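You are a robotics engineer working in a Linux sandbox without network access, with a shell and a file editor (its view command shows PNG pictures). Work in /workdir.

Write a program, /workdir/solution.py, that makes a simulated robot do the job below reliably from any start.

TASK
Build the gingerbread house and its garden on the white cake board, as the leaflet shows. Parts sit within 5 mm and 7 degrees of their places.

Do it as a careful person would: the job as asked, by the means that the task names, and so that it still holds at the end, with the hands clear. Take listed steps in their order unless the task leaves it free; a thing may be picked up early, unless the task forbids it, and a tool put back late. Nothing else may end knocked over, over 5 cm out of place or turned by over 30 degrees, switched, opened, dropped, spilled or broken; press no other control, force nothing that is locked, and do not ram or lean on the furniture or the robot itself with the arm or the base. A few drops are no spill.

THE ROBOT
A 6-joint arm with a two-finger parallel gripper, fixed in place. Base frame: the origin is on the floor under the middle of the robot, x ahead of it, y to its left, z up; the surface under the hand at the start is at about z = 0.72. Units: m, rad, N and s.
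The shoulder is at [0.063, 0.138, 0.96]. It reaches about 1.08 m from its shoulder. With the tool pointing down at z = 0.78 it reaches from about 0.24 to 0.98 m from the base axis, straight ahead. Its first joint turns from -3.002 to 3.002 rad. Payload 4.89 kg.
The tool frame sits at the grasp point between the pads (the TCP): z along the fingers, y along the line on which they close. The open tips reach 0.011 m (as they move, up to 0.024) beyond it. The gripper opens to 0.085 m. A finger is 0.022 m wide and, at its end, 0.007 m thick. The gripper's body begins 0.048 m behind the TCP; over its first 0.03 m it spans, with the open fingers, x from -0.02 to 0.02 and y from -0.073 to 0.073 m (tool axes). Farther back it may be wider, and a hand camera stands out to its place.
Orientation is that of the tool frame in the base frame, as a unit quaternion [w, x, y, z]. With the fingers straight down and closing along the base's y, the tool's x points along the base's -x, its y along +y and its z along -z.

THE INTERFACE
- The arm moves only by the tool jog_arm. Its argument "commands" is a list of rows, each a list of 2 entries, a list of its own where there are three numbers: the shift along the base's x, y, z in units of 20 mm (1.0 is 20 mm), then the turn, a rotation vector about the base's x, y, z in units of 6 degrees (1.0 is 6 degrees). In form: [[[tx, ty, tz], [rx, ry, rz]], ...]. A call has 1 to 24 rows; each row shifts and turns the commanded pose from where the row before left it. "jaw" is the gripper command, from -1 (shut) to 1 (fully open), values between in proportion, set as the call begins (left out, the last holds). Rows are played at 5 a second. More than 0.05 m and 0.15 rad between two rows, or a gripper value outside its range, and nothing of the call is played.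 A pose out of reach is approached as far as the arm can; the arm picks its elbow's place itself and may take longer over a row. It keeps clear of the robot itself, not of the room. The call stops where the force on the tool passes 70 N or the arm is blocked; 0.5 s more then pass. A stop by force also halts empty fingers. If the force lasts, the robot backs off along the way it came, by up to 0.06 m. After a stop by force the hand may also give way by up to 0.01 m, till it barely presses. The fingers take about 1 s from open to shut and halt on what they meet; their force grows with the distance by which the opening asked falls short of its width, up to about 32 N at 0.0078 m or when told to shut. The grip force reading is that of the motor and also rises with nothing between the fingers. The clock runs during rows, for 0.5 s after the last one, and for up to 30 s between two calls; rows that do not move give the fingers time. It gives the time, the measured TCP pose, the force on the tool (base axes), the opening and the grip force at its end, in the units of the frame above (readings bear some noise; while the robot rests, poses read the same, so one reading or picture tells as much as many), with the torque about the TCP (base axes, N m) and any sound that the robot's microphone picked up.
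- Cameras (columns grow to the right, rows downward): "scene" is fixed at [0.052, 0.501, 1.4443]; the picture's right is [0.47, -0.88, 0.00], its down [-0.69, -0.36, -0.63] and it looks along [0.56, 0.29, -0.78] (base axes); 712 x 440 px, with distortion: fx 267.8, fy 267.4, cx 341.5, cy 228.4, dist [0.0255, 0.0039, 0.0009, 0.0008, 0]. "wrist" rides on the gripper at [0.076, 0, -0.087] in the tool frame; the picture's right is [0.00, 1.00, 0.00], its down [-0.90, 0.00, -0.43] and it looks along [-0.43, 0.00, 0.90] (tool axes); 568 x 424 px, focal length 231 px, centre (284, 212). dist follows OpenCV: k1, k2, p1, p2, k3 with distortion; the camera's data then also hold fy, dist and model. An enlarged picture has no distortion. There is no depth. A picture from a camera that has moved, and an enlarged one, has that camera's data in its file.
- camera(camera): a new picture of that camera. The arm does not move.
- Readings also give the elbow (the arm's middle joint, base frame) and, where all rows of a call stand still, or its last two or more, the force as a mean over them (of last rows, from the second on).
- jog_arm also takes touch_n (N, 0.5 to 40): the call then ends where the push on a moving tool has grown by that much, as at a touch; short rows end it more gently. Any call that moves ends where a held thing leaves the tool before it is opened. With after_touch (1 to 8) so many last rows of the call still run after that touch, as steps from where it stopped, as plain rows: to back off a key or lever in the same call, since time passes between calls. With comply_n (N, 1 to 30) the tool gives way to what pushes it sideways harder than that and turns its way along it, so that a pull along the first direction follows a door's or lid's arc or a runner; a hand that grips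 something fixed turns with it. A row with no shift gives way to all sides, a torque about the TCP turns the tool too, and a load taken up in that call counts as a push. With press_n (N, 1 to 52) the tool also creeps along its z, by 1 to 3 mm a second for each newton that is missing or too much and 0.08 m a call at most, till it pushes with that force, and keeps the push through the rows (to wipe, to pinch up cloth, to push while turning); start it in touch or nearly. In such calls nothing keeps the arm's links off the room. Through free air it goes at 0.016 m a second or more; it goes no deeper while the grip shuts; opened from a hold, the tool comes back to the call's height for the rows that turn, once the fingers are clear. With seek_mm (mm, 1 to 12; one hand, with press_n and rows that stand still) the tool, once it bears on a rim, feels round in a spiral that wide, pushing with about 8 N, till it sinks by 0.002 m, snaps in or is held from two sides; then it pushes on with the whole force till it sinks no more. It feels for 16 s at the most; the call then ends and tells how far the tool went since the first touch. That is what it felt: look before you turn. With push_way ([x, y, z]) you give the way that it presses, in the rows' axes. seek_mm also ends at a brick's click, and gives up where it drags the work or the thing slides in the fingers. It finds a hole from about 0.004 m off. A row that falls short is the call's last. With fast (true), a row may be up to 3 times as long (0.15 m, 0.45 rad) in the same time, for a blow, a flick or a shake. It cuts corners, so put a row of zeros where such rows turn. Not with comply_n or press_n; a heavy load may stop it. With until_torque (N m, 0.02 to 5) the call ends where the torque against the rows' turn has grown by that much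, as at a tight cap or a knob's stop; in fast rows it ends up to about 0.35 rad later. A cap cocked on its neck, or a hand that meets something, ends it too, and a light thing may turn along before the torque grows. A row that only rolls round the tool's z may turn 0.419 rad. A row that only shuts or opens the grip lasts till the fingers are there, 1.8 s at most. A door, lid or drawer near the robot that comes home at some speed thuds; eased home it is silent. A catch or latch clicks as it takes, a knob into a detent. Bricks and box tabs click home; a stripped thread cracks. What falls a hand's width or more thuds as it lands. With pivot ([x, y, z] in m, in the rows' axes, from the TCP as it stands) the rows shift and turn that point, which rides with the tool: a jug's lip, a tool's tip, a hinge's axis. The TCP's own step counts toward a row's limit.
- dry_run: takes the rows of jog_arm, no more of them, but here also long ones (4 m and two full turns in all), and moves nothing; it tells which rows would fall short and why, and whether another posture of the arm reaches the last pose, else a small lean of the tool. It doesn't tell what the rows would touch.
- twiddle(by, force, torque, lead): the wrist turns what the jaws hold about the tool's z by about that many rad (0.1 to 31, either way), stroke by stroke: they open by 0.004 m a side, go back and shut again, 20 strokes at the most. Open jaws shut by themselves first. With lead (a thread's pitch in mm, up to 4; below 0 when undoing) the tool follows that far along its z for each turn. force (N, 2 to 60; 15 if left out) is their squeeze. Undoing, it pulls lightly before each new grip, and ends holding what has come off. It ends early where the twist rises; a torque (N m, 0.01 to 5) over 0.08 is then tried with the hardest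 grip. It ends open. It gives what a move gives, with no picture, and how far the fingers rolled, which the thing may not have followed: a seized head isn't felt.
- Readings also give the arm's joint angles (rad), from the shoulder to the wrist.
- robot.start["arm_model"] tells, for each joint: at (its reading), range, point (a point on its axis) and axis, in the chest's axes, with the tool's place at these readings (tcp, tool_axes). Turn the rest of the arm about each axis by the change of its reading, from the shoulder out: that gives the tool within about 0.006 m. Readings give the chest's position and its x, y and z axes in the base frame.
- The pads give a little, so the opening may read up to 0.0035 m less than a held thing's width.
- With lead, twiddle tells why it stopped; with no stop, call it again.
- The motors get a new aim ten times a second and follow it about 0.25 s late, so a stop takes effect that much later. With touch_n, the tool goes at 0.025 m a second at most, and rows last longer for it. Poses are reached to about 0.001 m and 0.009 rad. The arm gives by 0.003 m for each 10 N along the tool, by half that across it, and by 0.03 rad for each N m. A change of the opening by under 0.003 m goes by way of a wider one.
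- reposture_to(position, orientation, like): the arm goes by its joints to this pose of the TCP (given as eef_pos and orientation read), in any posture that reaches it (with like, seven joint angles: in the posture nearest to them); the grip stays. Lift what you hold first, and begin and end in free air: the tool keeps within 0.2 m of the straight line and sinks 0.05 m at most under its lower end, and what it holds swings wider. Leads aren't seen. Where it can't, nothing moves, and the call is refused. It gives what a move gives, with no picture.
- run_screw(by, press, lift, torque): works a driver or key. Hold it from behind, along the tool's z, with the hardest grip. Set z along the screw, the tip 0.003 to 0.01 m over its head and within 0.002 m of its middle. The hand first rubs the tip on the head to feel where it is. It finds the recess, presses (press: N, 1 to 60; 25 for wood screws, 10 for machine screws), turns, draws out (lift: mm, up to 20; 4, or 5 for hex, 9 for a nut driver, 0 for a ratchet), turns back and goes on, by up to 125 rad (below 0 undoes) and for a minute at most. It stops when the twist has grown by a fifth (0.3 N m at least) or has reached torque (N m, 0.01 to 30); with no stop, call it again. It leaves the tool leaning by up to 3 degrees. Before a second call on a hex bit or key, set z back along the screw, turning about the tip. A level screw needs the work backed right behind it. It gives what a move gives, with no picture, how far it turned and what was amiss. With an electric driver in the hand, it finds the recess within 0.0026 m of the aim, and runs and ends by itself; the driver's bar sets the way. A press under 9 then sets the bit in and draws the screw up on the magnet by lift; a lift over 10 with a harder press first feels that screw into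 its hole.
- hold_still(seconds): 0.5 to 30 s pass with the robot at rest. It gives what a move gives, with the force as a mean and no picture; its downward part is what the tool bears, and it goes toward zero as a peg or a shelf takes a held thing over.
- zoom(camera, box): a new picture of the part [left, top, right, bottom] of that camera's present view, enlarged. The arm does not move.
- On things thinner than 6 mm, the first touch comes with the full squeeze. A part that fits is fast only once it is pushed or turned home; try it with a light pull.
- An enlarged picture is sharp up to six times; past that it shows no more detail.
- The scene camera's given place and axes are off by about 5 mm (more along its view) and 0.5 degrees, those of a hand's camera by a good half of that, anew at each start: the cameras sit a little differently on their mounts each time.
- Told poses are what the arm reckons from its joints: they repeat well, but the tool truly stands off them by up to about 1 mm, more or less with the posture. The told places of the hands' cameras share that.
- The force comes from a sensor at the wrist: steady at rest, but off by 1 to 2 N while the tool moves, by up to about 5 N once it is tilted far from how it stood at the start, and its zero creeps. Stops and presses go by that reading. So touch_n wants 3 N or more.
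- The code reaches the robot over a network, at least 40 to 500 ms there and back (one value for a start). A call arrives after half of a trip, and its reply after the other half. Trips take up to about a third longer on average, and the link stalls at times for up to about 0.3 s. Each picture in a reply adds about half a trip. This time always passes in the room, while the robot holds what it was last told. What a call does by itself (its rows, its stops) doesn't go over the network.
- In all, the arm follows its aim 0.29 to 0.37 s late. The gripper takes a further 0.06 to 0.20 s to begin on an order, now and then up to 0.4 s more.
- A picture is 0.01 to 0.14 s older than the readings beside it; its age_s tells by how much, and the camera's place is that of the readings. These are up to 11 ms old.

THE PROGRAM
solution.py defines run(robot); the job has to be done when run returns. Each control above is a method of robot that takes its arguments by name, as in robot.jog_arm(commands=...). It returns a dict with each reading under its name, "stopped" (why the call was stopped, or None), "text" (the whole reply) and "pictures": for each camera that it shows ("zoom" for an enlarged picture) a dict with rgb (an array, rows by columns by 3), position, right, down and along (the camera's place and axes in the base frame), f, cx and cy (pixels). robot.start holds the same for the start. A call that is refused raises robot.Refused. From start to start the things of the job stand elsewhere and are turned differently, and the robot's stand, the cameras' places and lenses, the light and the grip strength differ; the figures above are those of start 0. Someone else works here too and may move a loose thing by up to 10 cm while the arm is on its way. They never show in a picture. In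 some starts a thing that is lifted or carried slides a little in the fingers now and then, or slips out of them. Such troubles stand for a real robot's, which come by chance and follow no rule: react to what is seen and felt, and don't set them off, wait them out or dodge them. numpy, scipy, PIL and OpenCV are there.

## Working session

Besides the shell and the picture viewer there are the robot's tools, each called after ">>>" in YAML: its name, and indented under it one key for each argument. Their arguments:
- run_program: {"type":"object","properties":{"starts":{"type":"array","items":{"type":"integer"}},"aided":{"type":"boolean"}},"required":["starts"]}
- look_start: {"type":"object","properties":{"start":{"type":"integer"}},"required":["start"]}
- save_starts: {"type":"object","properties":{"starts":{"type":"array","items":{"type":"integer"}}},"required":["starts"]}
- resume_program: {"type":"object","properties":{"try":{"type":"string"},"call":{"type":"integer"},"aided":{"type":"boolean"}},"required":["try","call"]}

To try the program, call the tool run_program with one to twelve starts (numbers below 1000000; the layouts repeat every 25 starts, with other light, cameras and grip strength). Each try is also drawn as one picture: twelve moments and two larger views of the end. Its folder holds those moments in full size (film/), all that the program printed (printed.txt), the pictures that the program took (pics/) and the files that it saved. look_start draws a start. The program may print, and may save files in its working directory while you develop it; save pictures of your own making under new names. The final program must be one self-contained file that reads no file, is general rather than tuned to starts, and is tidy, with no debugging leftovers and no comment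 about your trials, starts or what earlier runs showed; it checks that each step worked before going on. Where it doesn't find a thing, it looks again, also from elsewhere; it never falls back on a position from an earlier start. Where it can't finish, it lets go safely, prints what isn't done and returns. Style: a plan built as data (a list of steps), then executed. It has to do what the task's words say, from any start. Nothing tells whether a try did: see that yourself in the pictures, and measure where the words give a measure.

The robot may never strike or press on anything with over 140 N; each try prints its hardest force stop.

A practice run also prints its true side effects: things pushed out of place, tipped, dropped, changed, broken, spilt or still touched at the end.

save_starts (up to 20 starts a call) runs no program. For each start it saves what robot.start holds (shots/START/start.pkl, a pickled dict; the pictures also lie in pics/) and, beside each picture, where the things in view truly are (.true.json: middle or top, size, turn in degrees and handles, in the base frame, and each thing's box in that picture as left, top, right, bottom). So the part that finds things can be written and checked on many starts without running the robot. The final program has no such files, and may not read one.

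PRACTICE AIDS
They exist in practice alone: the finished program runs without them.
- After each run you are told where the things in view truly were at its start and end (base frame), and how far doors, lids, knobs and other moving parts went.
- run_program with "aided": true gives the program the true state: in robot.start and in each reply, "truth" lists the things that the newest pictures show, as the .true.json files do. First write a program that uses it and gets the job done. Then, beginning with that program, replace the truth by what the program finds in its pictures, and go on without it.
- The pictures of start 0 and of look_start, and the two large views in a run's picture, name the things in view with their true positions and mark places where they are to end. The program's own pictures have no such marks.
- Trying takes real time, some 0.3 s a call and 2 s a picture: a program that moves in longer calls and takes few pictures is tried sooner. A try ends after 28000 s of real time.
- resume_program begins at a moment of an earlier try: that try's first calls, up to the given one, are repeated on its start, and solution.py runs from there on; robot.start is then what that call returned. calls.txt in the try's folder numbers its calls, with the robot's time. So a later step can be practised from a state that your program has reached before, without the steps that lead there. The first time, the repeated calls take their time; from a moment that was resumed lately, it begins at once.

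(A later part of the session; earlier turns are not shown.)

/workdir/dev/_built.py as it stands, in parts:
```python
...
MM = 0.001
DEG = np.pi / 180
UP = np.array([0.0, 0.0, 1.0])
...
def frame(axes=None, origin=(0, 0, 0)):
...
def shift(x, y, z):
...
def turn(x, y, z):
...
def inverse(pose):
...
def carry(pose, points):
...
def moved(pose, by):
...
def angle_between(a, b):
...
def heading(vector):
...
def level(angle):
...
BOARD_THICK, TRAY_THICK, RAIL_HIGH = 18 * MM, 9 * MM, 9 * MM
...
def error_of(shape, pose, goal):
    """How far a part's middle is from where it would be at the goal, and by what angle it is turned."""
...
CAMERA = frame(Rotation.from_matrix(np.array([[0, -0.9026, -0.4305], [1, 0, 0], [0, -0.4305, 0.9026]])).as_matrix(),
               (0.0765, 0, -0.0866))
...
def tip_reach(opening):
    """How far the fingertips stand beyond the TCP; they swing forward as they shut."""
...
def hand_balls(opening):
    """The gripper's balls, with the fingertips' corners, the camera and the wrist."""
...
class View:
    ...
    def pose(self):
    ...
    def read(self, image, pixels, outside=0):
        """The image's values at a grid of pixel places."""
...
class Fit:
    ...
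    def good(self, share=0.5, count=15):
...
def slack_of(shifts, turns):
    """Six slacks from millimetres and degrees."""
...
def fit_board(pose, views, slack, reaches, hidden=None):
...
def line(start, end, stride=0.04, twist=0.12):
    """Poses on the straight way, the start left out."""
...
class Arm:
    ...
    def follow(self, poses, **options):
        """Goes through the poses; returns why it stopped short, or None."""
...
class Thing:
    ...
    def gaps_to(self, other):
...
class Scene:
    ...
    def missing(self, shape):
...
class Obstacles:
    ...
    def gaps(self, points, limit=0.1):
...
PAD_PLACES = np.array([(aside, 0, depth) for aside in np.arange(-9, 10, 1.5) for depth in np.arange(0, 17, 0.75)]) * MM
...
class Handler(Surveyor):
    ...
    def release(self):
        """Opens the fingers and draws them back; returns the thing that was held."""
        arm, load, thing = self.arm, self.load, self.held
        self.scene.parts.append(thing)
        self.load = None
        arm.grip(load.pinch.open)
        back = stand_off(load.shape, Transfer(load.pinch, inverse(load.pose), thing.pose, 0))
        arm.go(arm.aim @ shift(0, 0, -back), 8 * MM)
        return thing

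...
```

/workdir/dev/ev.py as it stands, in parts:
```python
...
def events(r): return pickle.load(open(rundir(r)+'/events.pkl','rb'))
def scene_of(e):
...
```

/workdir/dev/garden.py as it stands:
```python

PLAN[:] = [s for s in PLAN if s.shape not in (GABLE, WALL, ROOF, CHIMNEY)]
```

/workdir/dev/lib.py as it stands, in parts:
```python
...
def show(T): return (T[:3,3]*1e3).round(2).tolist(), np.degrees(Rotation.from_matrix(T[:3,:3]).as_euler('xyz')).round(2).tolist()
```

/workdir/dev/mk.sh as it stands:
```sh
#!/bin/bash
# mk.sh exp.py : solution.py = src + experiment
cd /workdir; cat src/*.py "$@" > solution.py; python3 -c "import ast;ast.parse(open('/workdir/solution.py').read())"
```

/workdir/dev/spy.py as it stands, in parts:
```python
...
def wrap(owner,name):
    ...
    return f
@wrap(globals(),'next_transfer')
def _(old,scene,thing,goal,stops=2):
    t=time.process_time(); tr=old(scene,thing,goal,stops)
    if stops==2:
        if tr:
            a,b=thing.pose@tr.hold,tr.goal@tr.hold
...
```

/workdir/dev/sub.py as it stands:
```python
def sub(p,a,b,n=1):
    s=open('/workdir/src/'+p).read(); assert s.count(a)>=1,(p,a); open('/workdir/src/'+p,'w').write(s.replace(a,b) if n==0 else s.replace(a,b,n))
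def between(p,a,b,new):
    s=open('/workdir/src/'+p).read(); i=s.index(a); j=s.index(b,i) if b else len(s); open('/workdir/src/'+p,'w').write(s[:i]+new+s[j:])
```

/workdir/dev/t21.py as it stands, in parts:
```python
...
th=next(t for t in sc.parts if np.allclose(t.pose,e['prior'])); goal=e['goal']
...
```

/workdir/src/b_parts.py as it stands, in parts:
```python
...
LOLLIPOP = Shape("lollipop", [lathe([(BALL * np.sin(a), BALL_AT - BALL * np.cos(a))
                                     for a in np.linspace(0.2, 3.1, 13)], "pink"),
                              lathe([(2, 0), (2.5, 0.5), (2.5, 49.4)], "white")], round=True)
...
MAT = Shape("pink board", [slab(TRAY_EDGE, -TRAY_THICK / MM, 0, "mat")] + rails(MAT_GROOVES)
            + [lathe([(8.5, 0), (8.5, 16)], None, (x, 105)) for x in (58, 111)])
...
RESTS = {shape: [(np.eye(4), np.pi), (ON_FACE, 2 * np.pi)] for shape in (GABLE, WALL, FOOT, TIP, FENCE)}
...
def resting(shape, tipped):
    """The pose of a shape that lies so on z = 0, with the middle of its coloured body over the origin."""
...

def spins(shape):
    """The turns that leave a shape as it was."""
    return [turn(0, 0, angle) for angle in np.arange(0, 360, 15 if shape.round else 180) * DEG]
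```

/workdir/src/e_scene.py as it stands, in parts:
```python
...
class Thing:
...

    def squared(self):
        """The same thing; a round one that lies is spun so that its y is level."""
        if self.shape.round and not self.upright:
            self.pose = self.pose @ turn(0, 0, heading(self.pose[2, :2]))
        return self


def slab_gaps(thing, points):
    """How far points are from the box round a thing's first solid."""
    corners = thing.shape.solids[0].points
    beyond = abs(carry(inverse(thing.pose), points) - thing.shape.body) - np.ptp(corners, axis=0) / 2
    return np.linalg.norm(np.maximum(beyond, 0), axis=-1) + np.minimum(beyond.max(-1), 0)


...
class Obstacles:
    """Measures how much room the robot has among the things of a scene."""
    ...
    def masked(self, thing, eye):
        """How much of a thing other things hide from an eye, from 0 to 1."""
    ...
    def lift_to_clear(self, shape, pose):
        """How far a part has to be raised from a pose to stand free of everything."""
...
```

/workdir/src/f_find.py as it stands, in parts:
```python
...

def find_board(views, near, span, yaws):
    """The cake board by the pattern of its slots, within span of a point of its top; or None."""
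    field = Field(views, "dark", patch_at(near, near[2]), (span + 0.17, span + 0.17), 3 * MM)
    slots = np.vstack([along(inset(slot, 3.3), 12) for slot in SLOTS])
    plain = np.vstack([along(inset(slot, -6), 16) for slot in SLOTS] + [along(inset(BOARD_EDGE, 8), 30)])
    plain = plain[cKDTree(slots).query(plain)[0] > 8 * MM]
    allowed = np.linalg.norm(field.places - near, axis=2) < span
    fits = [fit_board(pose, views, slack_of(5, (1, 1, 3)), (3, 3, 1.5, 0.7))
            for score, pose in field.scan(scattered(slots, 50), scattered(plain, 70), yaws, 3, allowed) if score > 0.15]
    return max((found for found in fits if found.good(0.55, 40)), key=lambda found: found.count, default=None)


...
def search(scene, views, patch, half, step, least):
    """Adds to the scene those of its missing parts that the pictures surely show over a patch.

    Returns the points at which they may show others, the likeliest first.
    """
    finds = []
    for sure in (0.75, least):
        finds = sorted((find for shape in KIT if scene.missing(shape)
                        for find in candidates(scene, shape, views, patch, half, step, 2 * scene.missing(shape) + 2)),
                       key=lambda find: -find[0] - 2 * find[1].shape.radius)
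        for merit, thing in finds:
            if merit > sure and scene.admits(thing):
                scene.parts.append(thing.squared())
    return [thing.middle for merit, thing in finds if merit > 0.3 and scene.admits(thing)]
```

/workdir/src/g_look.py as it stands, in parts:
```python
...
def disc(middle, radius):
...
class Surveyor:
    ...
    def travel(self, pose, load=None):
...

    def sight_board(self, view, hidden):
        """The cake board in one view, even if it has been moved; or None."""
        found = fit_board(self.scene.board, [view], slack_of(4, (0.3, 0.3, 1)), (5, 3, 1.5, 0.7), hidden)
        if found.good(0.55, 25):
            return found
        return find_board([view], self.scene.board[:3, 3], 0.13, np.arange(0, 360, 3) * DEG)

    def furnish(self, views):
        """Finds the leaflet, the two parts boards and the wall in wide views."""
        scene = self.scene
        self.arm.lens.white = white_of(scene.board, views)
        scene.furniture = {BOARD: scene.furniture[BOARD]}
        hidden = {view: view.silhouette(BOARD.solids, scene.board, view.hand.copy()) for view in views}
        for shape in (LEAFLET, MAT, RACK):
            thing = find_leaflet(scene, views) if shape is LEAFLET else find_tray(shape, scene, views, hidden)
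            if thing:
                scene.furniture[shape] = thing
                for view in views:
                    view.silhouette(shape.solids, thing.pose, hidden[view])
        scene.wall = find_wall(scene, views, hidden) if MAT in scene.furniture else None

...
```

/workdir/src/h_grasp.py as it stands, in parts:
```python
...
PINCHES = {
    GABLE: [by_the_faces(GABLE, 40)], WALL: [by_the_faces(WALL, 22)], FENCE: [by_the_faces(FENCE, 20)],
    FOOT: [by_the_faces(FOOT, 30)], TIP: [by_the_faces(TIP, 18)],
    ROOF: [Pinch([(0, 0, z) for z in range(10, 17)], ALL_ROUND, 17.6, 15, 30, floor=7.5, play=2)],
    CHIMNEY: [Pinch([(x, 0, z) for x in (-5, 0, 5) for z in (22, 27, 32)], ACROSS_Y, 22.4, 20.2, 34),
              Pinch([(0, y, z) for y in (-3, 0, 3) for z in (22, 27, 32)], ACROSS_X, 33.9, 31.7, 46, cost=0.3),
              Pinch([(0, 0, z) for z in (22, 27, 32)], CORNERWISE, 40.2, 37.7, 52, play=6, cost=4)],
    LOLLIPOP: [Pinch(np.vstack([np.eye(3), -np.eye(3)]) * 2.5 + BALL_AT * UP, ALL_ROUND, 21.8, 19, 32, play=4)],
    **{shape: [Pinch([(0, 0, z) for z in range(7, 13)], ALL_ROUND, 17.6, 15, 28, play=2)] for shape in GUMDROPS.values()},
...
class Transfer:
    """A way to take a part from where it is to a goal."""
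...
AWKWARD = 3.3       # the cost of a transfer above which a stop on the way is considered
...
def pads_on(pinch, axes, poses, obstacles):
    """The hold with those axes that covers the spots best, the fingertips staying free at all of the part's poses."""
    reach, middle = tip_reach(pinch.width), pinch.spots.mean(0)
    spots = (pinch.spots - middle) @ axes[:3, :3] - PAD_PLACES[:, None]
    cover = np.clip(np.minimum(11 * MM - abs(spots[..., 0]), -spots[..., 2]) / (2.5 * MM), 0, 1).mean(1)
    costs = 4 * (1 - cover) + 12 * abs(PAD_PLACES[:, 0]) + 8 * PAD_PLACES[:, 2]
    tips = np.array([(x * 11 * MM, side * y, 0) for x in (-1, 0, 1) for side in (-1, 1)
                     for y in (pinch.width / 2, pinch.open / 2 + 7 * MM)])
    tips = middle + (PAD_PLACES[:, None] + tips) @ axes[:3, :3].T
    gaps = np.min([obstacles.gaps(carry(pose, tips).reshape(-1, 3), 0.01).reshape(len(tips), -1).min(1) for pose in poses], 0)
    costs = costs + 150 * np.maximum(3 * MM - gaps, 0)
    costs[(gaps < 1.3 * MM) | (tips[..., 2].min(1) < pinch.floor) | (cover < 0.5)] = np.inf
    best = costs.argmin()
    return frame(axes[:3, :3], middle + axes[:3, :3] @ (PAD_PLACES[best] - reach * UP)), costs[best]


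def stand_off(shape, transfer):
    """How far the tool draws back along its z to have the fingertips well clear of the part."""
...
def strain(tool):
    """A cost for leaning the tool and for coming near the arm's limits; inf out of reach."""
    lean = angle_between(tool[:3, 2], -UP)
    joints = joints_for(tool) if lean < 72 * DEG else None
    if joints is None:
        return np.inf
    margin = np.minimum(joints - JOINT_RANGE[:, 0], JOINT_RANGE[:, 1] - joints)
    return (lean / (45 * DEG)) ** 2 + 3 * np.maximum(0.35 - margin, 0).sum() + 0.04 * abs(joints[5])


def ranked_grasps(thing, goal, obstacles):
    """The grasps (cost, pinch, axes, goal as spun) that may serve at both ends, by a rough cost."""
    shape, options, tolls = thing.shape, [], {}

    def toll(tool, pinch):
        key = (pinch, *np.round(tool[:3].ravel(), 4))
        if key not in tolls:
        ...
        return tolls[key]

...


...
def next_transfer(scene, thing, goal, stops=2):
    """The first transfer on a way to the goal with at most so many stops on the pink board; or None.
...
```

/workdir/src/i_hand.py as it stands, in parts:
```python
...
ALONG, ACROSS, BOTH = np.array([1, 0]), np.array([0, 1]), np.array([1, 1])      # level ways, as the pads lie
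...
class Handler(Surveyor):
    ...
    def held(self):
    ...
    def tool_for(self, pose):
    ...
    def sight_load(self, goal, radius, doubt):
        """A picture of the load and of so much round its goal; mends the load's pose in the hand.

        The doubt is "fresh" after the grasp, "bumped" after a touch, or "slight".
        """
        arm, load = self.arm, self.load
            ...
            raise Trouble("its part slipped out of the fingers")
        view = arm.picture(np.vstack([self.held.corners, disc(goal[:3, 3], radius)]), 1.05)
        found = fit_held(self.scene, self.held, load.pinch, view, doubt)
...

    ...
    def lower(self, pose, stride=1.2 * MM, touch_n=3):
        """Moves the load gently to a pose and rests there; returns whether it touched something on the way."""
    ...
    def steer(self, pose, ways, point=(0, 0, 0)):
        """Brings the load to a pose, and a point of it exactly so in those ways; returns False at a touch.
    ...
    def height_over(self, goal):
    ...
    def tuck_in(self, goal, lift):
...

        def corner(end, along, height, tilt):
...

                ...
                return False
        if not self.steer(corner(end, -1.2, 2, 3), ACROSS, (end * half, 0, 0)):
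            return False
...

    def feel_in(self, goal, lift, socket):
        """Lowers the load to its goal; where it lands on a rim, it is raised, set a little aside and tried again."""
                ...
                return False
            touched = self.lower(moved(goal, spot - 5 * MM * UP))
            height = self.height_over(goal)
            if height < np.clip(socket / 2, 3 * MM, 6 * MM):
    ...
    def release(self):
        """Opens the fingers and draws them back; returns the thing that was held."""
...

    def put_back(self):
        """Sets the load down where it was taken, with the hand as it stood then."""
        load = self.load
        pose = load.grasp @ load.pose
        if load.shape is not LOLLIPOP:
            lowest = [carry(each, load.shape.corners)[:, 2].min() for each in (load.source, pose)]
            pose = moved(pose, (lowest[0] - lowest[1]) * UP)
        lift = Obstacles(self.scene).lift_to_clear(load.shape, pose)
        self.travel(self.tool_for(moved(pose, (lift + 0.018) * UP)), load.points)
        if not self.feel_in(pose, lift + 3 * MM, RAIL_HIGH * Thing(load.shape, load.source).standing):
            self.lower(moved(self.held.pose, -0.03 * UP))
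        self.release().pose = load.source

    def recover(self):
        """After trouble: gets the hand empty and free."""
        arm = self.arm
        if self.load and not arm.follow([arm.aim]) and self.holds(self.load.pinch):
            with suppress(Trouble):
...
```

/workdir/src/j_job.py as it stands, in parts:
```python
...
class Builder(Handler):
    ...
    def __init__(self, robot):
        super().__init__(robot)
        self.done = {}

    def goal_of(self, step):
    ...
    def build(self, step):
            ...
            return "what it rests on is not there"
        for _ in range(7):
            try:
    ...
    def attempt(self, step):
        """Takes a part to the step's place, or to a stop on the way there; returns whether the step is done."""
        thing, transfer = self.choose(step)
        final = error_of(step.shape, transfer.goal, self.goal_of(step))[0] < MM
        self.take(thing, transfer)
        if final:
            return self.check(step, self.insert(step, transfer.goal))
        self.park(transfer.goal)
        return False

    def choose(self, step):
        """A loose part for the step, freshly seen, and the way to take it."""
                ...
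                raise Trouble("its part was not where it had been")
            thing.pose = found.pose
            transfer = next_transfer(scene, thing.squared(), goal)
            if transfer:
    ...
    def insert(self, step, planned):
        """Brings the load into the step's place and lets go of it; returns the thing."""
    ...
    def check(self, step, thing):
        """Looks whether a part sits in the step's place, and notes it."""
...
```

```bash
cd /workdir/dev; python3 - <<'EOF'
from sub import *
between('i_hand.py','        if not self.steer(corner(end, -1.2, 2, 3), ACROSS','    def feel_in','''        if not self.steer(corner(end, -1.2, 2, 3), BOTH, (end * half, 0, 0)):
            return False
        arm.follow([arm.aim] * 4)
        free = arm.force[2]
        if self.lower(corner(end, -1.2, -2, 3), 0.8 * MM) or arm.force[2] > free + 1.8:
            return False
        way = [arm.aim] + [self.tool_for(corner(end, *stage))
                           for stage in ((0.9, -2, 3), (0.9, -2, 0), (0.9, -4, 0), (0, -4, 0))]
        arm.follow([pose for a, b in zip(way, way[1:]) for pose in line(a, b, MM, 0.012)] + way[-1:] * 2)
        return arm.force[2] < free + 4 and self.lower(moved(goal, -3 * MM * UP)) and self.height_over(goal) < 3 * MM

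''')
sub('i_hand.py','''            touched = self.lower(moved(goal, spot - 5 * MM * UP))
''','''            touched = (self.lower(moved(goal, spot + (hover - 6 * MM) * UP), 0.6 * MM) and socket
                       or self.lower(moved(goal, spot - 5 * MM * UP)))
''')
EOF
cat t21.py; cat t13.py | head -50
```

```text
from ev import *
E=events(sys.argv[1]); e=[e for e in E if e['kind']=='noplan'][0]; sc=scene_of(e)
th=next(t for t in sc.parts if np.allclose(t.pose,e['prior'])); goal=e['goal']
mat=sc.furniture[MAT].pose
print('on mat',show(inverse(mat)@th.pose),'ball',carry(inverse(mat),th.middle)*1e3, 'wall',sc.wall is not None and carry(inverse(sc.wall),th.middle))
for t in sc.parts:
    if t is not th and th.gaps_to(t).min()<0.05: print(t.shape.name,th.gaps_to(t).min())
ob=Obstacles(sc,th); print('leaflet gap',slab_gaps(sc.furniture[LEAFLET],th.middle),'gap',ob.gaps(carry(th.pose,th.shape.cloud)).min())
pinch=PINCHES[th.shape][0]; out=[]
for axes in pinch.axes:
    rough=frame(axes[:3,:3],pinch.spots.mean(0)-tip_reach(pinch.width)*axes[:3,2]); tool=th.pose@rough
    if abs(tool[2,1])<0.45 and strain(tool)<np.inf:
        hold,c=pads_on(pinch,axes,(th.pose,),ob); out.append((round(c,2),round(ob.room(th.pose@hold,pinch.open)*1e3,1),round(angle_between(tool[:3,2],-UP)/DEG),round(tool[2,1],2)))
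print(sorted(out)[:20],len(out))
for d in sorted(glob.glob('/workdir/runs/023_*'))[:3]:
    r=[]
    for e in events(d):
        if e['kind']=='load':
            v=view_of(d,e['views'][0][0],lens_of(e)); r.append(step_between(e['aim'],v.tool)/slack_of(1,1))
        if len(r)>7: break
    print(np.round(r,2).tolist())
from lib import *
import pickle,sys
NAMES={s.name:s for s in list(KIT)+[BOARD,RACK,MAT,LEAFLET]}
def load(s):
    things,wall,top=pickle.load(open(f'/workdir/dev/scene{s}.pkl','rb'))
    sc=Scene(); sc.top=top; sc.wall=wall; sc.clutter=0
    for n,p in things:
        sh=NAMES[n]
        if sh in KIT: sc.parts.append(Thing(sh,p).squared())
        else: sc.furniture[sh]=Thing(sh,p)
    return sc
if __name__=='__main__':
  for s in sys.argv[1:]:
    sc=load(s); print('== start',s,'board',show(sc.board))
    for step in PLAN:
        t0=time.time(); goal=sc.board@step.place
        loose=sorted(sc.loose(step.shape),key=lambda p:np.linalg.norm(p.middle-AXIS))
        if not loose: print(step.name,'missing'); sc.parts.append(Thing(step.shape,goal,True)); continue
        th=loose[0]; txt=''
        for hop in range(3):
            tr=next_transfer(sc,th.squared(),goal)
            if not tr: txt+=' NONE r=%.2f up=%.2f'%(np.linalg.norm(th.middle[:2]),th.pose[2,2]); break
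            a,b=th.pose@tr.hold,tr.goal@tr.hold
            txt+=' | r %.2f lean %2.0f>%2.0f cost %.2f tx.z %.2f'%(np.linalg.norm(th.middle[:2]),angle_between(a[:3,2],-UP)/DEG,angle_between(b[:3,2],-UP)/DEG,tr.cost,b[2,0])
            th.pose=tr.goal
            if error_of(th,goal)[0]<MM: break
        th.pose=goal; th.placed=True
        print('%-16s %4.1fs'%(step.name,time.time()-t0),txt)
```

```bash
cd /workdir/dev; python3 - <<'EOF'
from sub import *
sub('i_hand.py','''            touched = (self.lower(moved(goal, spot + (hover - 6 * MM) * UP), 0.6 * MM) and socket
                       or self.lower(moved(goal, spot - 5 * MM * UP)))
''','''            touched = (self.lower(moved(goal, spot + (hover - 5.5 * MM) * UP), 0.6 * MM)
                       or self.lower(moved(goal, spot - 5 * MM * UP)))
''')
sub('h_grasp.py','''    return (lean / (45 * DEG)) ** 2 + 3 *''','''    return (lean / (45 * DEG)) ** 2 + 8 * max(lean - 48 * DEG, 0) + 3 *''')
EOF
cat > t28.py <<'EOF'
"""replan all logged no-plan events"""
from ev import *
import cProfile,pstats
for r in sorted(glob.glob('/workdir/runs/%s*'%sys.argv[1])):
    if not os.path.exists(r+'/events.pkl'): continue
    done=set()
    for e in events(r):
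        if e['kind']!='noplan': continue
        key=(e['name'],*np.round(e['prior'][:2,3]*50))
        if key in done: continue
        done.add(key); sc=scene_of(e); th=next(t for t in sc.parts if np.allclose(t.pose,e['prior'])); goal=e['goal']
        t=time.time(); tr=next_transfer(sc,th,goal)
        print(r[-12:],e['calls'],e['name'],'up %.2f'%th.pose[2,2],'%.1fs'%(time.time()-t),tr and ('lean %.0f>%.0f cost %.2f'%(angle_between((th.pose@tr.hold)[:3,2],-UP)/DEG,angle_between((tr.goal@tr.hold)[:3,2],-UP)/DEG,tr.cost)))
EOF
python3 t28.py 02; python3 t21.py 023_start551 | cut -c1-600 | head -5
```

```text
023_start550 290 lollipop up 0.15 16.5s None
023_start551 225 lollipop up 0.17 14.5s None
026_start553 166 wall up -0.17 6.8s None
on mat ([115.28, 174.9, -7.56], [-0.09, -80.42, 119.3]) ball [144.68814968 122.30949567   2.6120346 ] wall [-0.16108209  0.12914094  0.01151809]
leaflet gap 0.38162620736450714 gap -0.0005615672992501652
[(np.float64(0.52), np.float64(-7.2), 15, np.float64(-0.26)), (np.float64(0.52), np.float64(-7.2), 15, np.float64(0.26)), (np.float64(0.8), np.float64(2.6), 18, np.float64(-0.26)), (np.float64(0.8), np.float64(2.6), 18, np.float64(0.26)), (np.float64(0.85), np.float64(-16.1), 18, np.float64(-0.26)), (np.float64(0.85), np.float64(-16.1), 18, np.float64(0.26)), (np.float64(1.23), np.float64(2.4), 25, np.float64(-0.26)), (np.float64(1.23), np.float64(2.4), 25, np.float64(0.26)), (np.float64(1.25), np.float64(-29.5), 33, np.float64(-0.26)), (np.float64(1.25), np.float64(-29.5), 33, np.float64(0.26
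[[1.16, -0.05, -0.39, 0.23, 0.07, 0.06], [1.25, -0.22, -0.79, 0.27, 0.05, -0.12], [0.92, 0.0, -3.84, -0.04, -0.02, 0.05], [0.76, 0.97, -3.67, -0.23, 0.18, 0.0], [0.01, -0.29, -0.09, 0.06, -0.09, 0.05], [-0.28, 0.85, -0.2, -0.11, 0.38, -0.04], [0.13, 0.04, -0.01, -0.05, -0.11, -0.15], [0.64, 0.21, 0.53, 0.3, 0.23, 0.26]]
[[-0.1, -1.45, -0.23, 0.16, -0.19, 0.09], [-0.46, -1.22, -0.85, -0.13, 0.08, 0.1], [-0.64, -0.73, -0.28, -0.01, 0.02, 0.12], [-0.6, -0.54, -1.27, -0.04, 0.03, 0.15], [-0.16, -0.3, -0.06, -0.05, 0.09, 0.1], [-0.76, 0.48, 0.33, -0.08, -0.3, 0.17], [0.48, 0.0, -0.13, -0.1, 0.08, 0.04], [0.23, 0.04, -0.14, -0.03, 0.11, 0.09]]
```

```bash
cd /workdir/dev; python3 - <<'EOF'
from sub import *
between('h_grasp.py','def ranked_grasps(',None,'''def squared(shape, pose):
    """The same pose; but a round thing that lies is spun so that its y is level."""
    return pose @ turn(0, 0, heading(pose[2, :2])) if shape.round and pose[2, 2] <= 0.9 else pose


def remembered(method):
    """For a planner's questions about a pinch and a pose of the tool, which come up again and again."""
    def answer(self, pinch, tool, *more):
        key = (method, pinch, *np.round(tool[:3].ravel(), 4))
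        if key not in self.answers:
            self.answers[key] = method(self, pinch, tool, *more)
        return self.answers[key]
    return answer


class Planner:
    """Finds ways to take one part from pose to pose among the other things."""

    def __init__(self, scene, thing):
        self.scene, self.shape, self.obstacles, self.answers = scene, thing.shape, Obstacles(scene, thing), {}
        self.surface = cKDTree(thing.shape.cloud)

    @remembered
    def toll(self, pinch, tool):
        cost = strain(tool)
        return cost if cost == np.inf else cost + 200 * max(-self.obstacles.room(tool, pinch.open), 0)

    @remembered
    def possible(self, pinch, tool, axes, pose, lift):
        """Whether the pinch can be made so on the part at that pose, the other end of the way left aside."""
        hold, cost = pads_on(pinch, axes, (pose,), self.obstacles)
        return cost < np.inf and self.room(Transfer(pinch, hold, pose, 0), pose, lift) > 0

    def room(self, transfer, pose, lift):
        """The least gap round the hand as it comes to the part at a pose, and as it lifts it."""
        pinch, hold, balls = transfer.pinch, transfer.hold, hand_balls(transfer.pinch.open)
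        way, tool = [hold] + line(hold, hold @ shift(0, 0, -stand_off(self.shape, transfer)), 0.012), pose @ hold
        return min([(self.surface.query(carry(hold, balls[:, :3]))[0] - balls[:, 3]).min()]
                   + [self.obstacles.room(pose @ step, pinch.open) for step in way]
                   + [self.obstacles.room(step, pinch.width) for step in line(tool, moved(tool, lift * UP), 0.015)])

    def ranked_grasps(self, start, goal):
        """The grasps (cost, pinch, axes, rough hold, goal as spun) that may serve at both ends, by a rough cost."""
        ends, options = [goal @ spin for spin in spins(self.shape)], []
        for pinch in PINCHES[self.shape]:
            for axes in pinch.axes:
                rough = frame(axes[:3, :3], pinch.spots.mean(0) - tip_reach(pinch.width) * axes[:3, 2])
                tool, blind = start @ rough, max(goal[2, :3] @ axes[:3, 0], 0)
                if self.shape is LOLLIPOP and goal[2, 2] > 0.9 and blind > 0.1:      # the ball would hide the stick
                    continue
                if abs(tool[2, 1]) < 0.45 and self.toll(pinch, tool) < np.inf:
                    cost = self.toll(pinch, tool) + 6 * tool[2, 1] ** 2 + pinch.cost + 0.3 * blind
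                    options += [(cost + self.toll(pinch, end @ rough), pinch, axes, rough, end) for end in ends]
        return sorted((option for option in options if option[0] < 12), key=lambda option: option[0])

    def best_transfer(self, start, goal, patience=40):
        """The cheapest way from start to goal in one grasp, or None."""
        obstacles, best = self.obstacles, None
        lifts = [obstacles.lift_to_clear(self.shape, pose) + 0.03 for pose in (start, goal)]
        for cost, pinch, axes, rough, end in self.ranked_grasps(start, goal):
            if patience <= 0 or best and cost >= best.cost:
                break
            ends = list(zip((start, end), lifts))
            if not all(self.possible(pinch, pose @ rough, axes, pose, lift) for pose, lift in ends):
                continue
            patience -= 2 if best else 1
            hold, fit_cost = pads_on(pinch, axes, (start, end), obstacles)
            transfer = Transfer(pinch, hold, end, cost + fit_cost)
            rooms = [self.room(transfer, pose, lift) for pose, lift in ends] if fit_cost < np.inf else [0]
            if min(rooms) > 0.8 * MM:
                back = hold @ shift(0, 0, -stand_off(self.shape, transfer))
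                for room, pose in zip(rooms, (start, end)):
                    transfer.cost += 100 * max(3 * MM - room, 0) + 30 * max(0.016 - obstacles.room(pose @ back, pinch.open), 0)
                transfer.cost += 3 * obstacles.masked(Thing(self.shape, end), carry(end @ hold, CAMERA[:3, 3]))
                best = transfer if best is None or transfer.cost < best.cost else best
        return best

    def parking_places(self, rest):
        """Poses in which the part could rest so on the pink board, with room all round; the handiest first."""
        if MAT not in self.scene.furniture:
            return []
        mat, (tipped, period), places = self.scene.furniture[MAT].pose, RESTS[self.shape][rest], []
        for yaw in np.arange(0, period, 45 * DEG) if period else [0]:
            lying = turn(0, 0, yaw) @ resting(self.shape, tipped)
            points, options = carry(lying, self.shape.sketch[:50]), []
            for x, y in product(np.arange(-0.09, 0.091, 0.02), np.arange(-0.1, 0.061, 0.02)):
                gap = min(self.obstacles.tree.query(carry(mat, points + (x, y, 0)), distance_upper_bound=0.06)[0].min(), 0.06)
                if gap > 0.012 and (abs(points[:, :2] + (x, y)) < (0.125, 0.135)).all():
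                    options.append((gap - 0.05 * np.hypot(x + 0.02, y + 0.03), mat @ shift(x, y, 0) @ lying))
            places += sorted(options, key=lambda option: -option[0])[:1]
        return [pose for _, pose in sorted(places, key=lambda place: -place[0])]

    def next_transfer(self, start, goal, stops=2):
        """The first transfer on a way to the goal with at most so many stops on the pink board; or None.

        Its cost is that of the worst transfer on the way; a stop is made only where going direct is awkward.
        """
        best = self.best_transfer(start, goal)
        for further in range(stops):
            for place in (place for rest in range(len(RESTS[self.shape])) for place in self.parking_places(rest)):
                if best and (best.cost < AWKWARD or further):
                    return best
                first = self.best_transfer(start, place, 16)
                onward = first and self.next_transfer(squared(self.shape, first.goal), goal, further)
                if onward:
                    first.cost = max(first.cost - first.pinch.cost, onward.cost) + 0.6
                    best = first if best is None or first.cost < best.cost else best
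        return best
''')
sub('h_grasp.py','''def squared(shape, pose):
    """The same pose; but a round thing that lies is spun so that its y is level."""
    return pose @ turn(0, 0, heading(pose[2, :2])) if shape.round and pose[2, 2] <= 0.9 else pose


''','')
sub('b_parts.py','def spins(shape):','''def squared(shape, pose):
    """The same pose; but a round thing that lies is spun so that its y is level."""
    return pose @ turn(0, 0, heading(pose[2, :2])) if shape.round and pose[2, 2] <= 0.9 else pose


def spins(shape):''')
between('e_scene.py','''
    def squared(self):''','''

def slab_gaps''','')
sub('f_find.py','scene.parts.append(thing.squared())','scene.parts.append(thing)')
sub('j_job.py','''            thing.pose = found.pose
            transfer = next_transfer(scene, thing.squared(), goal)''','''            thing.pose = squared(step.shape, found.pose)
            transfer = Planner(scene, thing).next_transfer(thing.pose, goal)''')
s=open('spy.py').read()
s=s.replace('''@wrap(globals(),'next_transfer')
def _(old,scene,thing,goal,stops=2):
    t=time.process_time(); tr=old(scene,thing,goal,stops)
    if stops==2:
''','''@wrap(Planner,'next_transfer')
def _(old,self,start,goal,stops=2):
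    t=time.process_time(); tr=old(self,start,goal,stops); thing=Thing(self.shape,start)
    if stops==2:
''')
open('spy.py','w').write(s)
s=open('t28.py').read().replace('next_transfer(sc,th,goal)','Planner(sc,th).next_transfer(th.pose,goal)'); open('t28.py','w').write(s)
s=open('t13.py').read().replace('Thing(sh,p).squared()','Thing(sh,squared(sh,p))').replace('tr=next_transfer(sc,th.squared(),goal)','th.pose=squared(th.shape,th.pose); tr=Planner(sc,th).next_transfer(th.pose,goal)').replace('error_of(th,goal)','error_of(th.shape,th.pose,goal)').replace("th.placed=True","th.state='placed'").replace("Thing(step.shape,goal,True)","Thing(step.shape,goal,'placed')")
s=s.replace("        print('%-16s","        if time.time()-t0>4 or txt.count('|')!=1 or tr.cost>2.5: print('%-16s")
open('t13.py','w').write(s)
EOF
python3 t28.py 02; (python3 t13.py 34 37 39 42 > /tmp/a.txt &  python3 t13.py 43 44 45 47 > /tmp/b.txt; wait); cat /tmp/a.txt /tmp/b.txt | cut -c1-170
```

```text
023_start550 290 lollipop up 0.15 4.7s None
023_start551 225 lollipop up 0.17 4.2s None
026_start553 166 wall up -0.17 6.4s None
== start 34 board ([404.15, 396.22, 738.31], [-0.08, -0.05, 130.49])
right lollipop    2.6s  | r 0.60 lean  2>22 cost 3.07 tx.z 0.37 | r 0.61 lean 42>40 cost 1.83 tx.z -0.64
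left tree tip    16.6s  NONE r=0.72 up=1.00
right tree tip   17.2s  NONE r=0.75 up=1.00
red gumdrop       6.5s  | r 0.54 lean 20>20 cost 3.36 tx.z 0.34
yellow gumdrop    8.1s  | r 0.91 lean 20>20 cost 3.63 tx.z 0.34
== start 37 board ([452.53, 439.61, 737.93], [-0.02, -0.05, 27.4])
right wall missing
left lollipop     3.1s  | r 0.58 lean 15> 8 cost 2.42 tx.z 0.14 | r 0.66 lean 42>40 cost 1.82 tx.z -0.64
left tree tip    18.5s  NONE r=0.77 up=1.00
right tree tip   19.1s  NONE r=0.80 up=1.00
== start 39 board ([470.65, 470.9, 737.93], [-0.08, 0.06, -41.12])
right wall missing
chimney           1.5s  | r 1.07 lean 30>30 cost 1.79 tx.z -0.50 | r 0.61 lean  0> 0 cost 0.15 tx.z 0.00
left tree tip    17.5s  NONE r=0.75 up=1.00
right tree tip   16.7s  NONE r=0.78 up=1.00
== start 42 board ([433.34, 436.99, 737.51], [0.15, -0.04, -139.79])
right lollipop    2.6s  | r 0.70 lean  0> 8 cost 2.45 tx.z -0.14 | r 0.66 lean 42>40 cost 1.85 tx.z -0.64
left tree tip    17.2s  NONE r=0.77 up=1.00
right tree tip   19.0s  NONE r=0.80 up=1.00
== start 43 board ([453.28, 440.09, 737.89], [0.01, 0.02, 29.77])
chimney missing
right lollipop    2.4s  | r 0.89 lean 10> 2 cost 2.43 tx.z 0.03 | r 0.66 lean 42>40 cost 1.83 tx.z -0.64
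left tree tip    18.1s  NONE r=0.77 up=1.00
right tree tip   18.4s  NONE r=0.80 up=1.00
== start 44 board ([429.87, 349.67, 737.63], [-0.01, 0.16, -130.39])
right wall        4.8s  NONE r=0.72 up=-0.01
right roof missing
left lollipop     0.9s  | r 0.57 lean 40>40 cost 2.92 tx.z -0.64
left tree tip    17.8s  NONE r=0.69 up=1.00
right tree tip   17.0s  NONE r=0.73 up=1.00
right fence missing
== start 45 board ([434.96, 462.4, 737.92], [-0.08, 0.12, 47.72])
right wall missing
left lollipop     0.5s  | r 0.87 lean 40>50 cost 2.56 tx.z -0.77
right lollipop    2.5s  | r 0.88 lean 10>19 cost 2.45 tx.z 0.20 | r 0.63 lean 42>40 cost 1.84 tx.z -0.64
left tree tip    17.3s  NONE r=0.76 up=1.00
right tree tip   17.9s  NONE r=0.78 up=1.00
== start 47 board ([414.4, 418.03, 737.69], [0.11, 0.1, 26.56])
right lollipop    3.3s  | r 0.73 lean 19>12 cost 3.29 tx.z 0.21 | r 0.62 lean 42>40 cost 1.82 tx.z -0.64
left tree tip    18.5s  NONE r=0.72 up=1.00
right tree tip   17.0s  NONE r=0.75 up=1.00
```

```bash
cd /workdir/dev; sed -i 's/t0=time.time(); goal=sc.board@step.place/t0=time.time(); goal=sc.board@(next(s for s in PLAN if s.name==step.over).place if step.over else np.eye(4))@step.place/' t13.py; cat > t21.py <<'EOF'
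from ev import *
E=events(sys.argv[1]); e=[e for e in E if e['kind']=='noplan'][0]; sc=scene_of(e)
th=next(t for t in sc.parts if np.allclose(t.pose,e['prior'])); goal=e['goal']
mat=sc.furniture[MAT].pose
print('on mat',show(inverse(mat)@th.pose),'ball',carry(inverse(mat),th.middle)*1e3, 'wall',sc.wall is not None and carry(inverse(sc.wall),th.middle))
for t in sc.parts:
    if t is not th and th.gaps_to(t).min()<0.05: print(t.shape.name,th.gaps_to(t).min())
P=Planner(sc,th); ob=P.obstacles
pinch=PINCHES[th.shape][0]; out=[]; lift=ob.lift_to_clear(th.shape,th.pose)+0.03; print('lift',lift)
for axes in pinch.axes:
    rough=frame(axes[:3,:3],pinch.spots.mean(0)-tip_reach(pinch.width)*axes[:3,2]); tool=th.pose@rough
    if abs(tool[2,1])<0.45 and strain(tool)<np.inf:
        hold,c=pads_on(pinch,axes,(th.pose,),ob); out.append((round(float(c),2),round(float(P.toll(pinch,tool)),1),round(float(ob.room(th.pose@hold,pinch.open))*1e3,1),round(float(P.room(Transfer(pinch,hold,th.pose,0),th.pose,lift))*1e3,1),round(angle_between(tool[:3,2],-UP)/DEG),round(float(tool[2,1]),2)))
print(sorted(out)[:20],len(out))
pl=P.parking_places(0); print(len(pl))
for p in pl[:3]: print(len(P.ranked_grasps(th.pose,p)),P.best_transfer(th.pose,p) is not None, P.best_transfer(p,goal) is not None)
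EOF
python3 t21.py 023_start551;  python3 t21.py 023_start550
```

```text
on mat ([115.28, 174.9, -7.56], [-0.09, -80.42, 119.3]) ball [144.68814968 122.30949567   2.6120346 ] wall [-0.16108209  0.12914094  0.01151809]
lift 0.03199999999999986
[(0.52, 1.8, -7.2, -12.8, 15, -0.26), (0.52, 1.8, -7.2, -12.8, 15, 0.26), (0.8, 0.2, 2.6, -1.5, 18, -0.26), (0.8, 0.2, 2.6, -1.5, 18, 0.26), (0.85, 3.8, -16.1, -22.6, 18, 0.26), (0.85, 3.9, -16.1, -22.6, 18, -0.26), (1.23, 1.1, 2.4, -1000.0, 25, -0.26), (1.23, 1.1, 2.4, -1000.0, 25, 0.26), (1.25, 5.5, -23.9, -31.3, 25, 0.26), (1.25, 5.6, -23.9, -31.3, 25, -0.26), (1.25, 6.8, -29.5, -37.4, 33, -0.26), (1.25, 6.8, -29.5, -37.4, 33, 0.26), (1.45, 12.9, -39.3, -51.6, 61, -0.26), (1.45, 12.9, -39.3, -51.6, 61, 0.26), (1.56, 9.9, -35.6, -47.7, 52, -0.26), (1.56, 9.9, -35.6, -47.7, 52, 0.26), (1.69, 7.7, -32.7, -40.4, 42, -0.26), (1.69, 7.7, -32.7, -40.4, 42, 0.26), (inf, 0.0, 0.3, 0.3, 0, 0.0), (inf, 0.1, -0.0, -0.0, 10, 0.0)] 64
8
467 False True
398 False True
421 False True
on mat ([-315.33, 210.43, -7.53], [-0.05, -81.12, 45.42]) ball [-357.73838057  167.46617395    1.89931948] wall [-0.66056041  0.1559617   0.01089836]
gable 0.031076390781238715
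wall 0.038590777398277876
roof 0.0485712864288554
lift 0.03899999999999987
[(0.28, 19.5, -64.4, -64.4, 71, 0.0), (0.28, 19.8, -64.4, -64.4, 71, -0.0), (0.69, 8.3, -10.0, -19.8, 61, -0.0), (0.69, 10.9, -34.0, -34.0, 61, 0.0), (1.82, 4.0, -6.1, -6.8, 51, -0.0), (1.82, 5.4, -26.8, -26.8, 51, 0.0), (inf, 0.4, -3.3, -3.3, 17, -0.26), (inf, 1.1, -4.6, -4.6, 18, -0.26), (inf, 1.1, -1.1, -1.1, 15, -0.26), (inf, 1.2, -6.0, -6.0, 18, 0.26), (inf, 1.3, -6.1, -6.1, 9, 0.0), (inf, 1.4, -6.8, -6.8, 1, -0.0), (inf, 1.4, -6.0, -6.0, 1, 0.0), (inf, 1.4, -5.1, -5.1, 19, 0.0), (inf, 1.5, -9.0, -9.0, 29, 0.0), (inf, 1.6, -8.7, -8.7, 25, 0.26), (inf, 1.6, -4.5, -4.5, 25, -0.26), (inf, 1.8, -6.2, -6.2, 9, -0.0), (inf, 1.8, -5.8, -5.8, 11, 0.0), (inf, 1.8, -5.0, -5.0, 34, -0.26)] 72
8
458 False True
369 False True
426 False True
```

```bash
cd /workdir/dev; python3 - <<'EOF'
from sub import *
sub('h_grasp.py','''    costs = costs + 150 * np.maximum(3 * MM - gaps, 0)
    costs[(gaps < 1.3 * MM) |''','''    costs = costs + 150 * np.maximum(3 * MM - gaps, 0) + 2 * (gaps < 1.3 * MM)
    costs[(gaps < 0.5 * MM) |''')
sub('h_grasp.py','if min(rooms) > 0.8 * MM:','if min(rooms) > 0.2 * MM:')
sub('h_grasp.py','''                    transfer.cost += 100 * max(3 * MM - room, 0) + 30 * max(0.016 - obstacles.room(pose @ back, pinch.open), 0)
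''','''                    transfer.cost += 100 * max(3 * MM - room, 0) + 1.5 * (room < 0.8 * MM)
                    transfer.cost += 30 * max(0.016 - obstacles.room(pose @ back, pinch.open), 0)
''')
EOF
python3 t28.py 02;  python3 t21.py 023_start551 | cut -c1-400
```

```text
023_start550 290 lollipop up 0.15 4.4s None
023_start551 225 lollipop up 0.17 4.1s None
026_start553 166 wall up -0.17 6.4s None
on mat ([115.28, 174.9, -7.56], [-0.09, -80.42, 119.3]) ball [144.68814968 122.30949567   2.6120346 ] wall [-0.16108209  0.12914094  0.01151809]
lift 0.03199999999999986
[(0.52, 1.8, -7.2, -12.8, 15, -0.26), (0.52, 1.8, -7.2, -12.8, 15, 0.26), (0.8, 0.2, 2.6, -1.5, 18, -0.26), (0.8, 0.2, 2.6, -1.5, 18, 0.26), (0.85, 3.8, -16.1, -22.6, 18, 0.26), (0.85, 3.9, -16.1, -22.6, 18, -0.26), (1.23, 1.1, 2.4, -1000.0, 25, -0.26), (1.23, 1.1, 2.4, -1000.0, 25, 0.26), (1.25, 5.5, -23.9, -31.3, 25, 0.26), (1.25, 5.6, -23.9, -31.3, 25, -0.26), (1.25, 6.8, -29.5, -37.4, 33, -0.2
8
467 False True
398 False True
421 False True
```

```bash
cd /workdir/dev; cat >> t21.py <<'EOF'
axes=min(pinch.axes,key=lambda a:angle_between((th.pose@a)[:3,2],-UP))
reach, middle = tip_reach(pinch.width), pinch.spots.mean(0)
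spots = (pinch.spots - middle) @ axes[:3, :3] - PAD_PLACES[:, None]
cover = np.clip(np.minimum(11 * MM - abs(spots[..., 0]), -spots[..., 2]) / (2.5 * MM), 0, 1).mean(1)
tips = np.array([(x * 11 * MM, side * y, 0) for x in (-1, 0, 1) for side in (-1, 1) for y in (pinch.width / 2, pinch.open / 2 + 7 * MM)])
tips = middle + (PAD_PLACES[:, None] + tips) @ axes[:3, :3].T
for k in np.nonzero((abs(PAD_PLACES[:,0])<1e-6)&(PAD_PLACES[:,2]<0.004))[0]:
    print(PAD_PLACES[k]*1e3,cover[k].round(2),(ob.gaps(carry(th.pose,tips[k]),0.01)*1e3).round(1))
print(mat[2], sc.top)
EOF
python3 t21.py 023_start551 | tail -8
```

```text
421 False True
[0. 0. 0.] 0.19 [11.6 11.6  2.7  2.7 11.5 11.5  5.7  2.6 11.4 11.4 10.8  2.5]
[0.   0.   0.75] 0.37 [10.8 10.8  1.9  1.9 10.8 10.8  5.4  1.8 10.7 10.7 10.6  1.8]
[0.  0.  1.5] 0.57 [10.1 10.1  1.2  1.2 10.  10.   5.2  1.1  9.9  9.9  9.9  1. ]
[0.   0.   2.25] 0.75 [9.3 9.3 0.4 0.4 9.3 9.3 5.1 0.3 9.2 9.2 9.2 0.3]
[0. 0. 3.] 0.87 [ 8.6  8.6 -0.3 -0.3  8.5  8.5  5.1 -0.4  8.4  8.4  8.4 -0.1]
[0.   0.   3.75] 0.92 [ 7.8  7.8 -0.3 -1.1  7.8  7.8  5.1 -1.2  7.7  7.7  7.7 -0.1]
[-1.83475195e-04 -1.95493432e-04  9.99999964e-01  7.28974433e-01] 0.7200179155089728
```

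```bash
cd /workdir/dev; cat >> t21.py <<'EOF'
p=pl[0]; lifts=[ob.lift_to_clear(th.shape,q)+0.03 for q in (th.pose,p)]; n=0
for cost,pinch,axes,rough,end in P.ranked_grasps(th.pose,p)[:14]:
    h,c=pads_on(pinch,axes,(th.pose,),ob)
    print(round(cost,2),round(angle_between((th.pose@rough)[:3,2],-UP)/DEG),[P.possible(pinch,q@rough,axes,q,l) for q,l in zip((th.pose,end),lifts)],c,P.room(Transfer(pinch,h,th.pose,0),th.pose,lifts[0]))
EOF
python3 t21.py 023_start551 | tail -14
```

```text
0.12 0 [np.False_, np.True_] 4.044102168883661 -0.0004544652474505989
0.2 10 [np.False_, np.True_] 4.33960079255295 -0.0004384689441807822
0.23 0 [np.False_, np.True_] 4.044102168883661 -0.0004544652474505989
0.23 0 [np.False_, np.True_] 4.044102168883661 -0.0004544652474505989
0.24 0 [np.False_, np.True_] 4.044102168883661 -0.0004544652474505989
0.24 10 [np.False_, np.True_] 4.145701921509799 -0.0005062650609572376
0.24 10 [np.False_, np.True_] 4.33960079255295 -0.0004384689441807822
0.31 10 [np.False_, np.True_] 4.33960079255295 -0.0004384689441807822
0.32 10 [np.False_, np.True_] 4.33960079255295 -0.0004384689441807822
0.33 0 [np.False_, np.True_] 4.044102168883661 -0.0004544652474505989
0.34 0 [np.False_, np.True_] 4.044102168883661 -0.0004544652474505989
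0.34 10 [np.False_, np.True_] 4.145701921509799 -0.0005062650609572376
0.35 10 [np.False_, np.True_] 4.145701921509799 -0.0005062650609572376
0.35 10 [np.False_, np.True_] 4.33960079255295 -0.0004384689441807822
```

```bash
cd /workdir/dev; python3 - <<'EOF'
from sub import *
sub('h_grasp.py','ALL_ROUND, 21.8, 19, 32, play=4','ALL_ROUND, 21.8, 19, 28.5, play=4')
# put-back with a look at the load
between('i_hand.py','    def put_back(self):','    def recover(','''    def put_back(self):
        """Sets the load down where it was taken, with the hand as it stood then."""
        load = self.load

        def place():
            pose = load.grasp @ load.pose
            lowest = [carry(each, load.shape.corners)[:, 2].min() for each in (load.source, pose)]
            return pose if load.shape is LOLLIPOP else moved(pose, (lowest[0] - lowest[1]) * UP)

        lift = Obstacles(self.scene).lift_to_clear(load.shape, place())
        self.travel(self.tool_for(moved(place(), (lift + 0.02) * UP)), load.points)
        self.sight_load(load.source, 0.03, "bumped")
        if not self.feel_in(place(), lift + 3 * MM, RAIL_HIGH * Thing(load.shape, load.source).standing):
            self.lower(moved(self.held.pose, -0.03 * UP))
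        self.release().pose = load.source

''')
sub('i_hand.py','''        """A picture of the load and of so much round its goal; mends the load's pose in the hand.

        The doubt is "fresh" after the grasp, "bumped" after a touch, or "slight".
        """''','''        """A picture of the load and of so much round its goal; mends the load's pose in the hand."""''')
sub('i_hand.py','disc(goal[:3, 3], radius)]), 1.05)','disc(goal[:3, 3], radius)]), 1.12)')
# board recovery
between('g_look.py','    def sight_board(','    def furnish','''    def sight_board(self, view, hidden):
        """The cake board in one view, even if it has been moved; or None."""
        board, slack = self.scene.board, slack_of(4, (0.3, 0.3, 1.5))
        found = fit_board(board, [view], slack, (5, 3, 1.5, 0.7), hidden)
        if not found.good(0.7, 25):
            starts = [board @ shift(x * MM, y * MM, 0) @ turn(0, 0, yaw * DEG)
                      for x, y, yaw in product((-6, 0, 6), (-6, 0, 6), (-3, 0, 3))]
            found = max((fit_board(start, [view], slack, (3, 1.5, 0.7), hidden) for start in starts), key=lambda each: each.count)
        return found if found.good(0.55, 25) else find_board([view], board[:3, 3], 0.13, np.arange(0, 360, 3) * DEG, hidden)

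''')
sub('f_find.py','def find_board(views, near, span, yaws):','def find_board(views, near, span, yaws, hidden=None):')
sub('f_find.py','(span + 0.17, span + 0.17), 3 * MM)','(span + 0.17, span + 0.17), 3 * MM, hidden)')
sub('f_find.py','slack_of(5, (1, 1, 3)), (3, 3, 1.5, 0.7))','slack_of(5, (1, 1, 3)), (3, 3, 1.5, 0.7), hidden)')
sub('j_job.py','for _ in range(7):','for _ in range(10):')
# never load a place that may be taken
sub('j_job.py','''        thing, transfer = self.choose(step)
''','''        if step in self.begun and self.scene.missing(step.shape) and self.found_in_place(step):
            return True
        thing, transfer = self.choose(step)
''')
sub('j_job.py','''            return self.check(step, self.insert(step, transfer.goal))
''','''            self.begun.add(step)
            return self.check(step, self.insert(step, transfer.goal))
''')
sub('j_job.py','        self.done = {}\n','        self.done, self.begun = {}, set()\n')
sub('j_job.py','''    def choose(self, step):''','''    def found_in_place(self, step):
        """Whether a part that was lost from sight sits in the step's place after all."""
        self.scene.parts.append(Thing(step.shape, self.goal_of(step)))
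        return self.check(step, self.scene.parts[-1])

    def choose(self, step):''')
EOF
python3 t28.py 023_start551; python3 t13.py 47 42 | cut -c1-150
```

```text
023_start551 225 lollipop up 0.17 10.5s lean 0>2 cost 5.00
== start 47 board ([414.4, 418.03, 737.69], [0.11, 0.1, 26.56])
right lollipop    3.5s  | r 0.73 lean 22>22 cost 2.92 tx.z 0.37 | r 0.62 lean 42>40 cost 1.82 tx.z -0.64
== start 42 board ([433.34, 436.99, 737.51], [0.15, -0.04, -139.79])
right lollipop    2.8s  | r 0.70 lean  0> 8 cost 2.45 tx.z -0.14 | r 0.66 lean 42>40 cost 1.85 tx.z -0.64
```

```bash
cd /workdir; grep -n "found_in_place\|self.begun" src/j_job.py; dev/mk.sh dev/spy.py dev/garden.py && echo built; python3 -m pyflakes solution.py 2>/dev/null | head
```

```text
13:        self.done, self.begun = {}, set()
35:        if step in self.begun and self.scene.missing(step.shape) and self.found_in_place(step):
41:            self.begun.add(step)
46:    def found_in_place(self, step):
built
```

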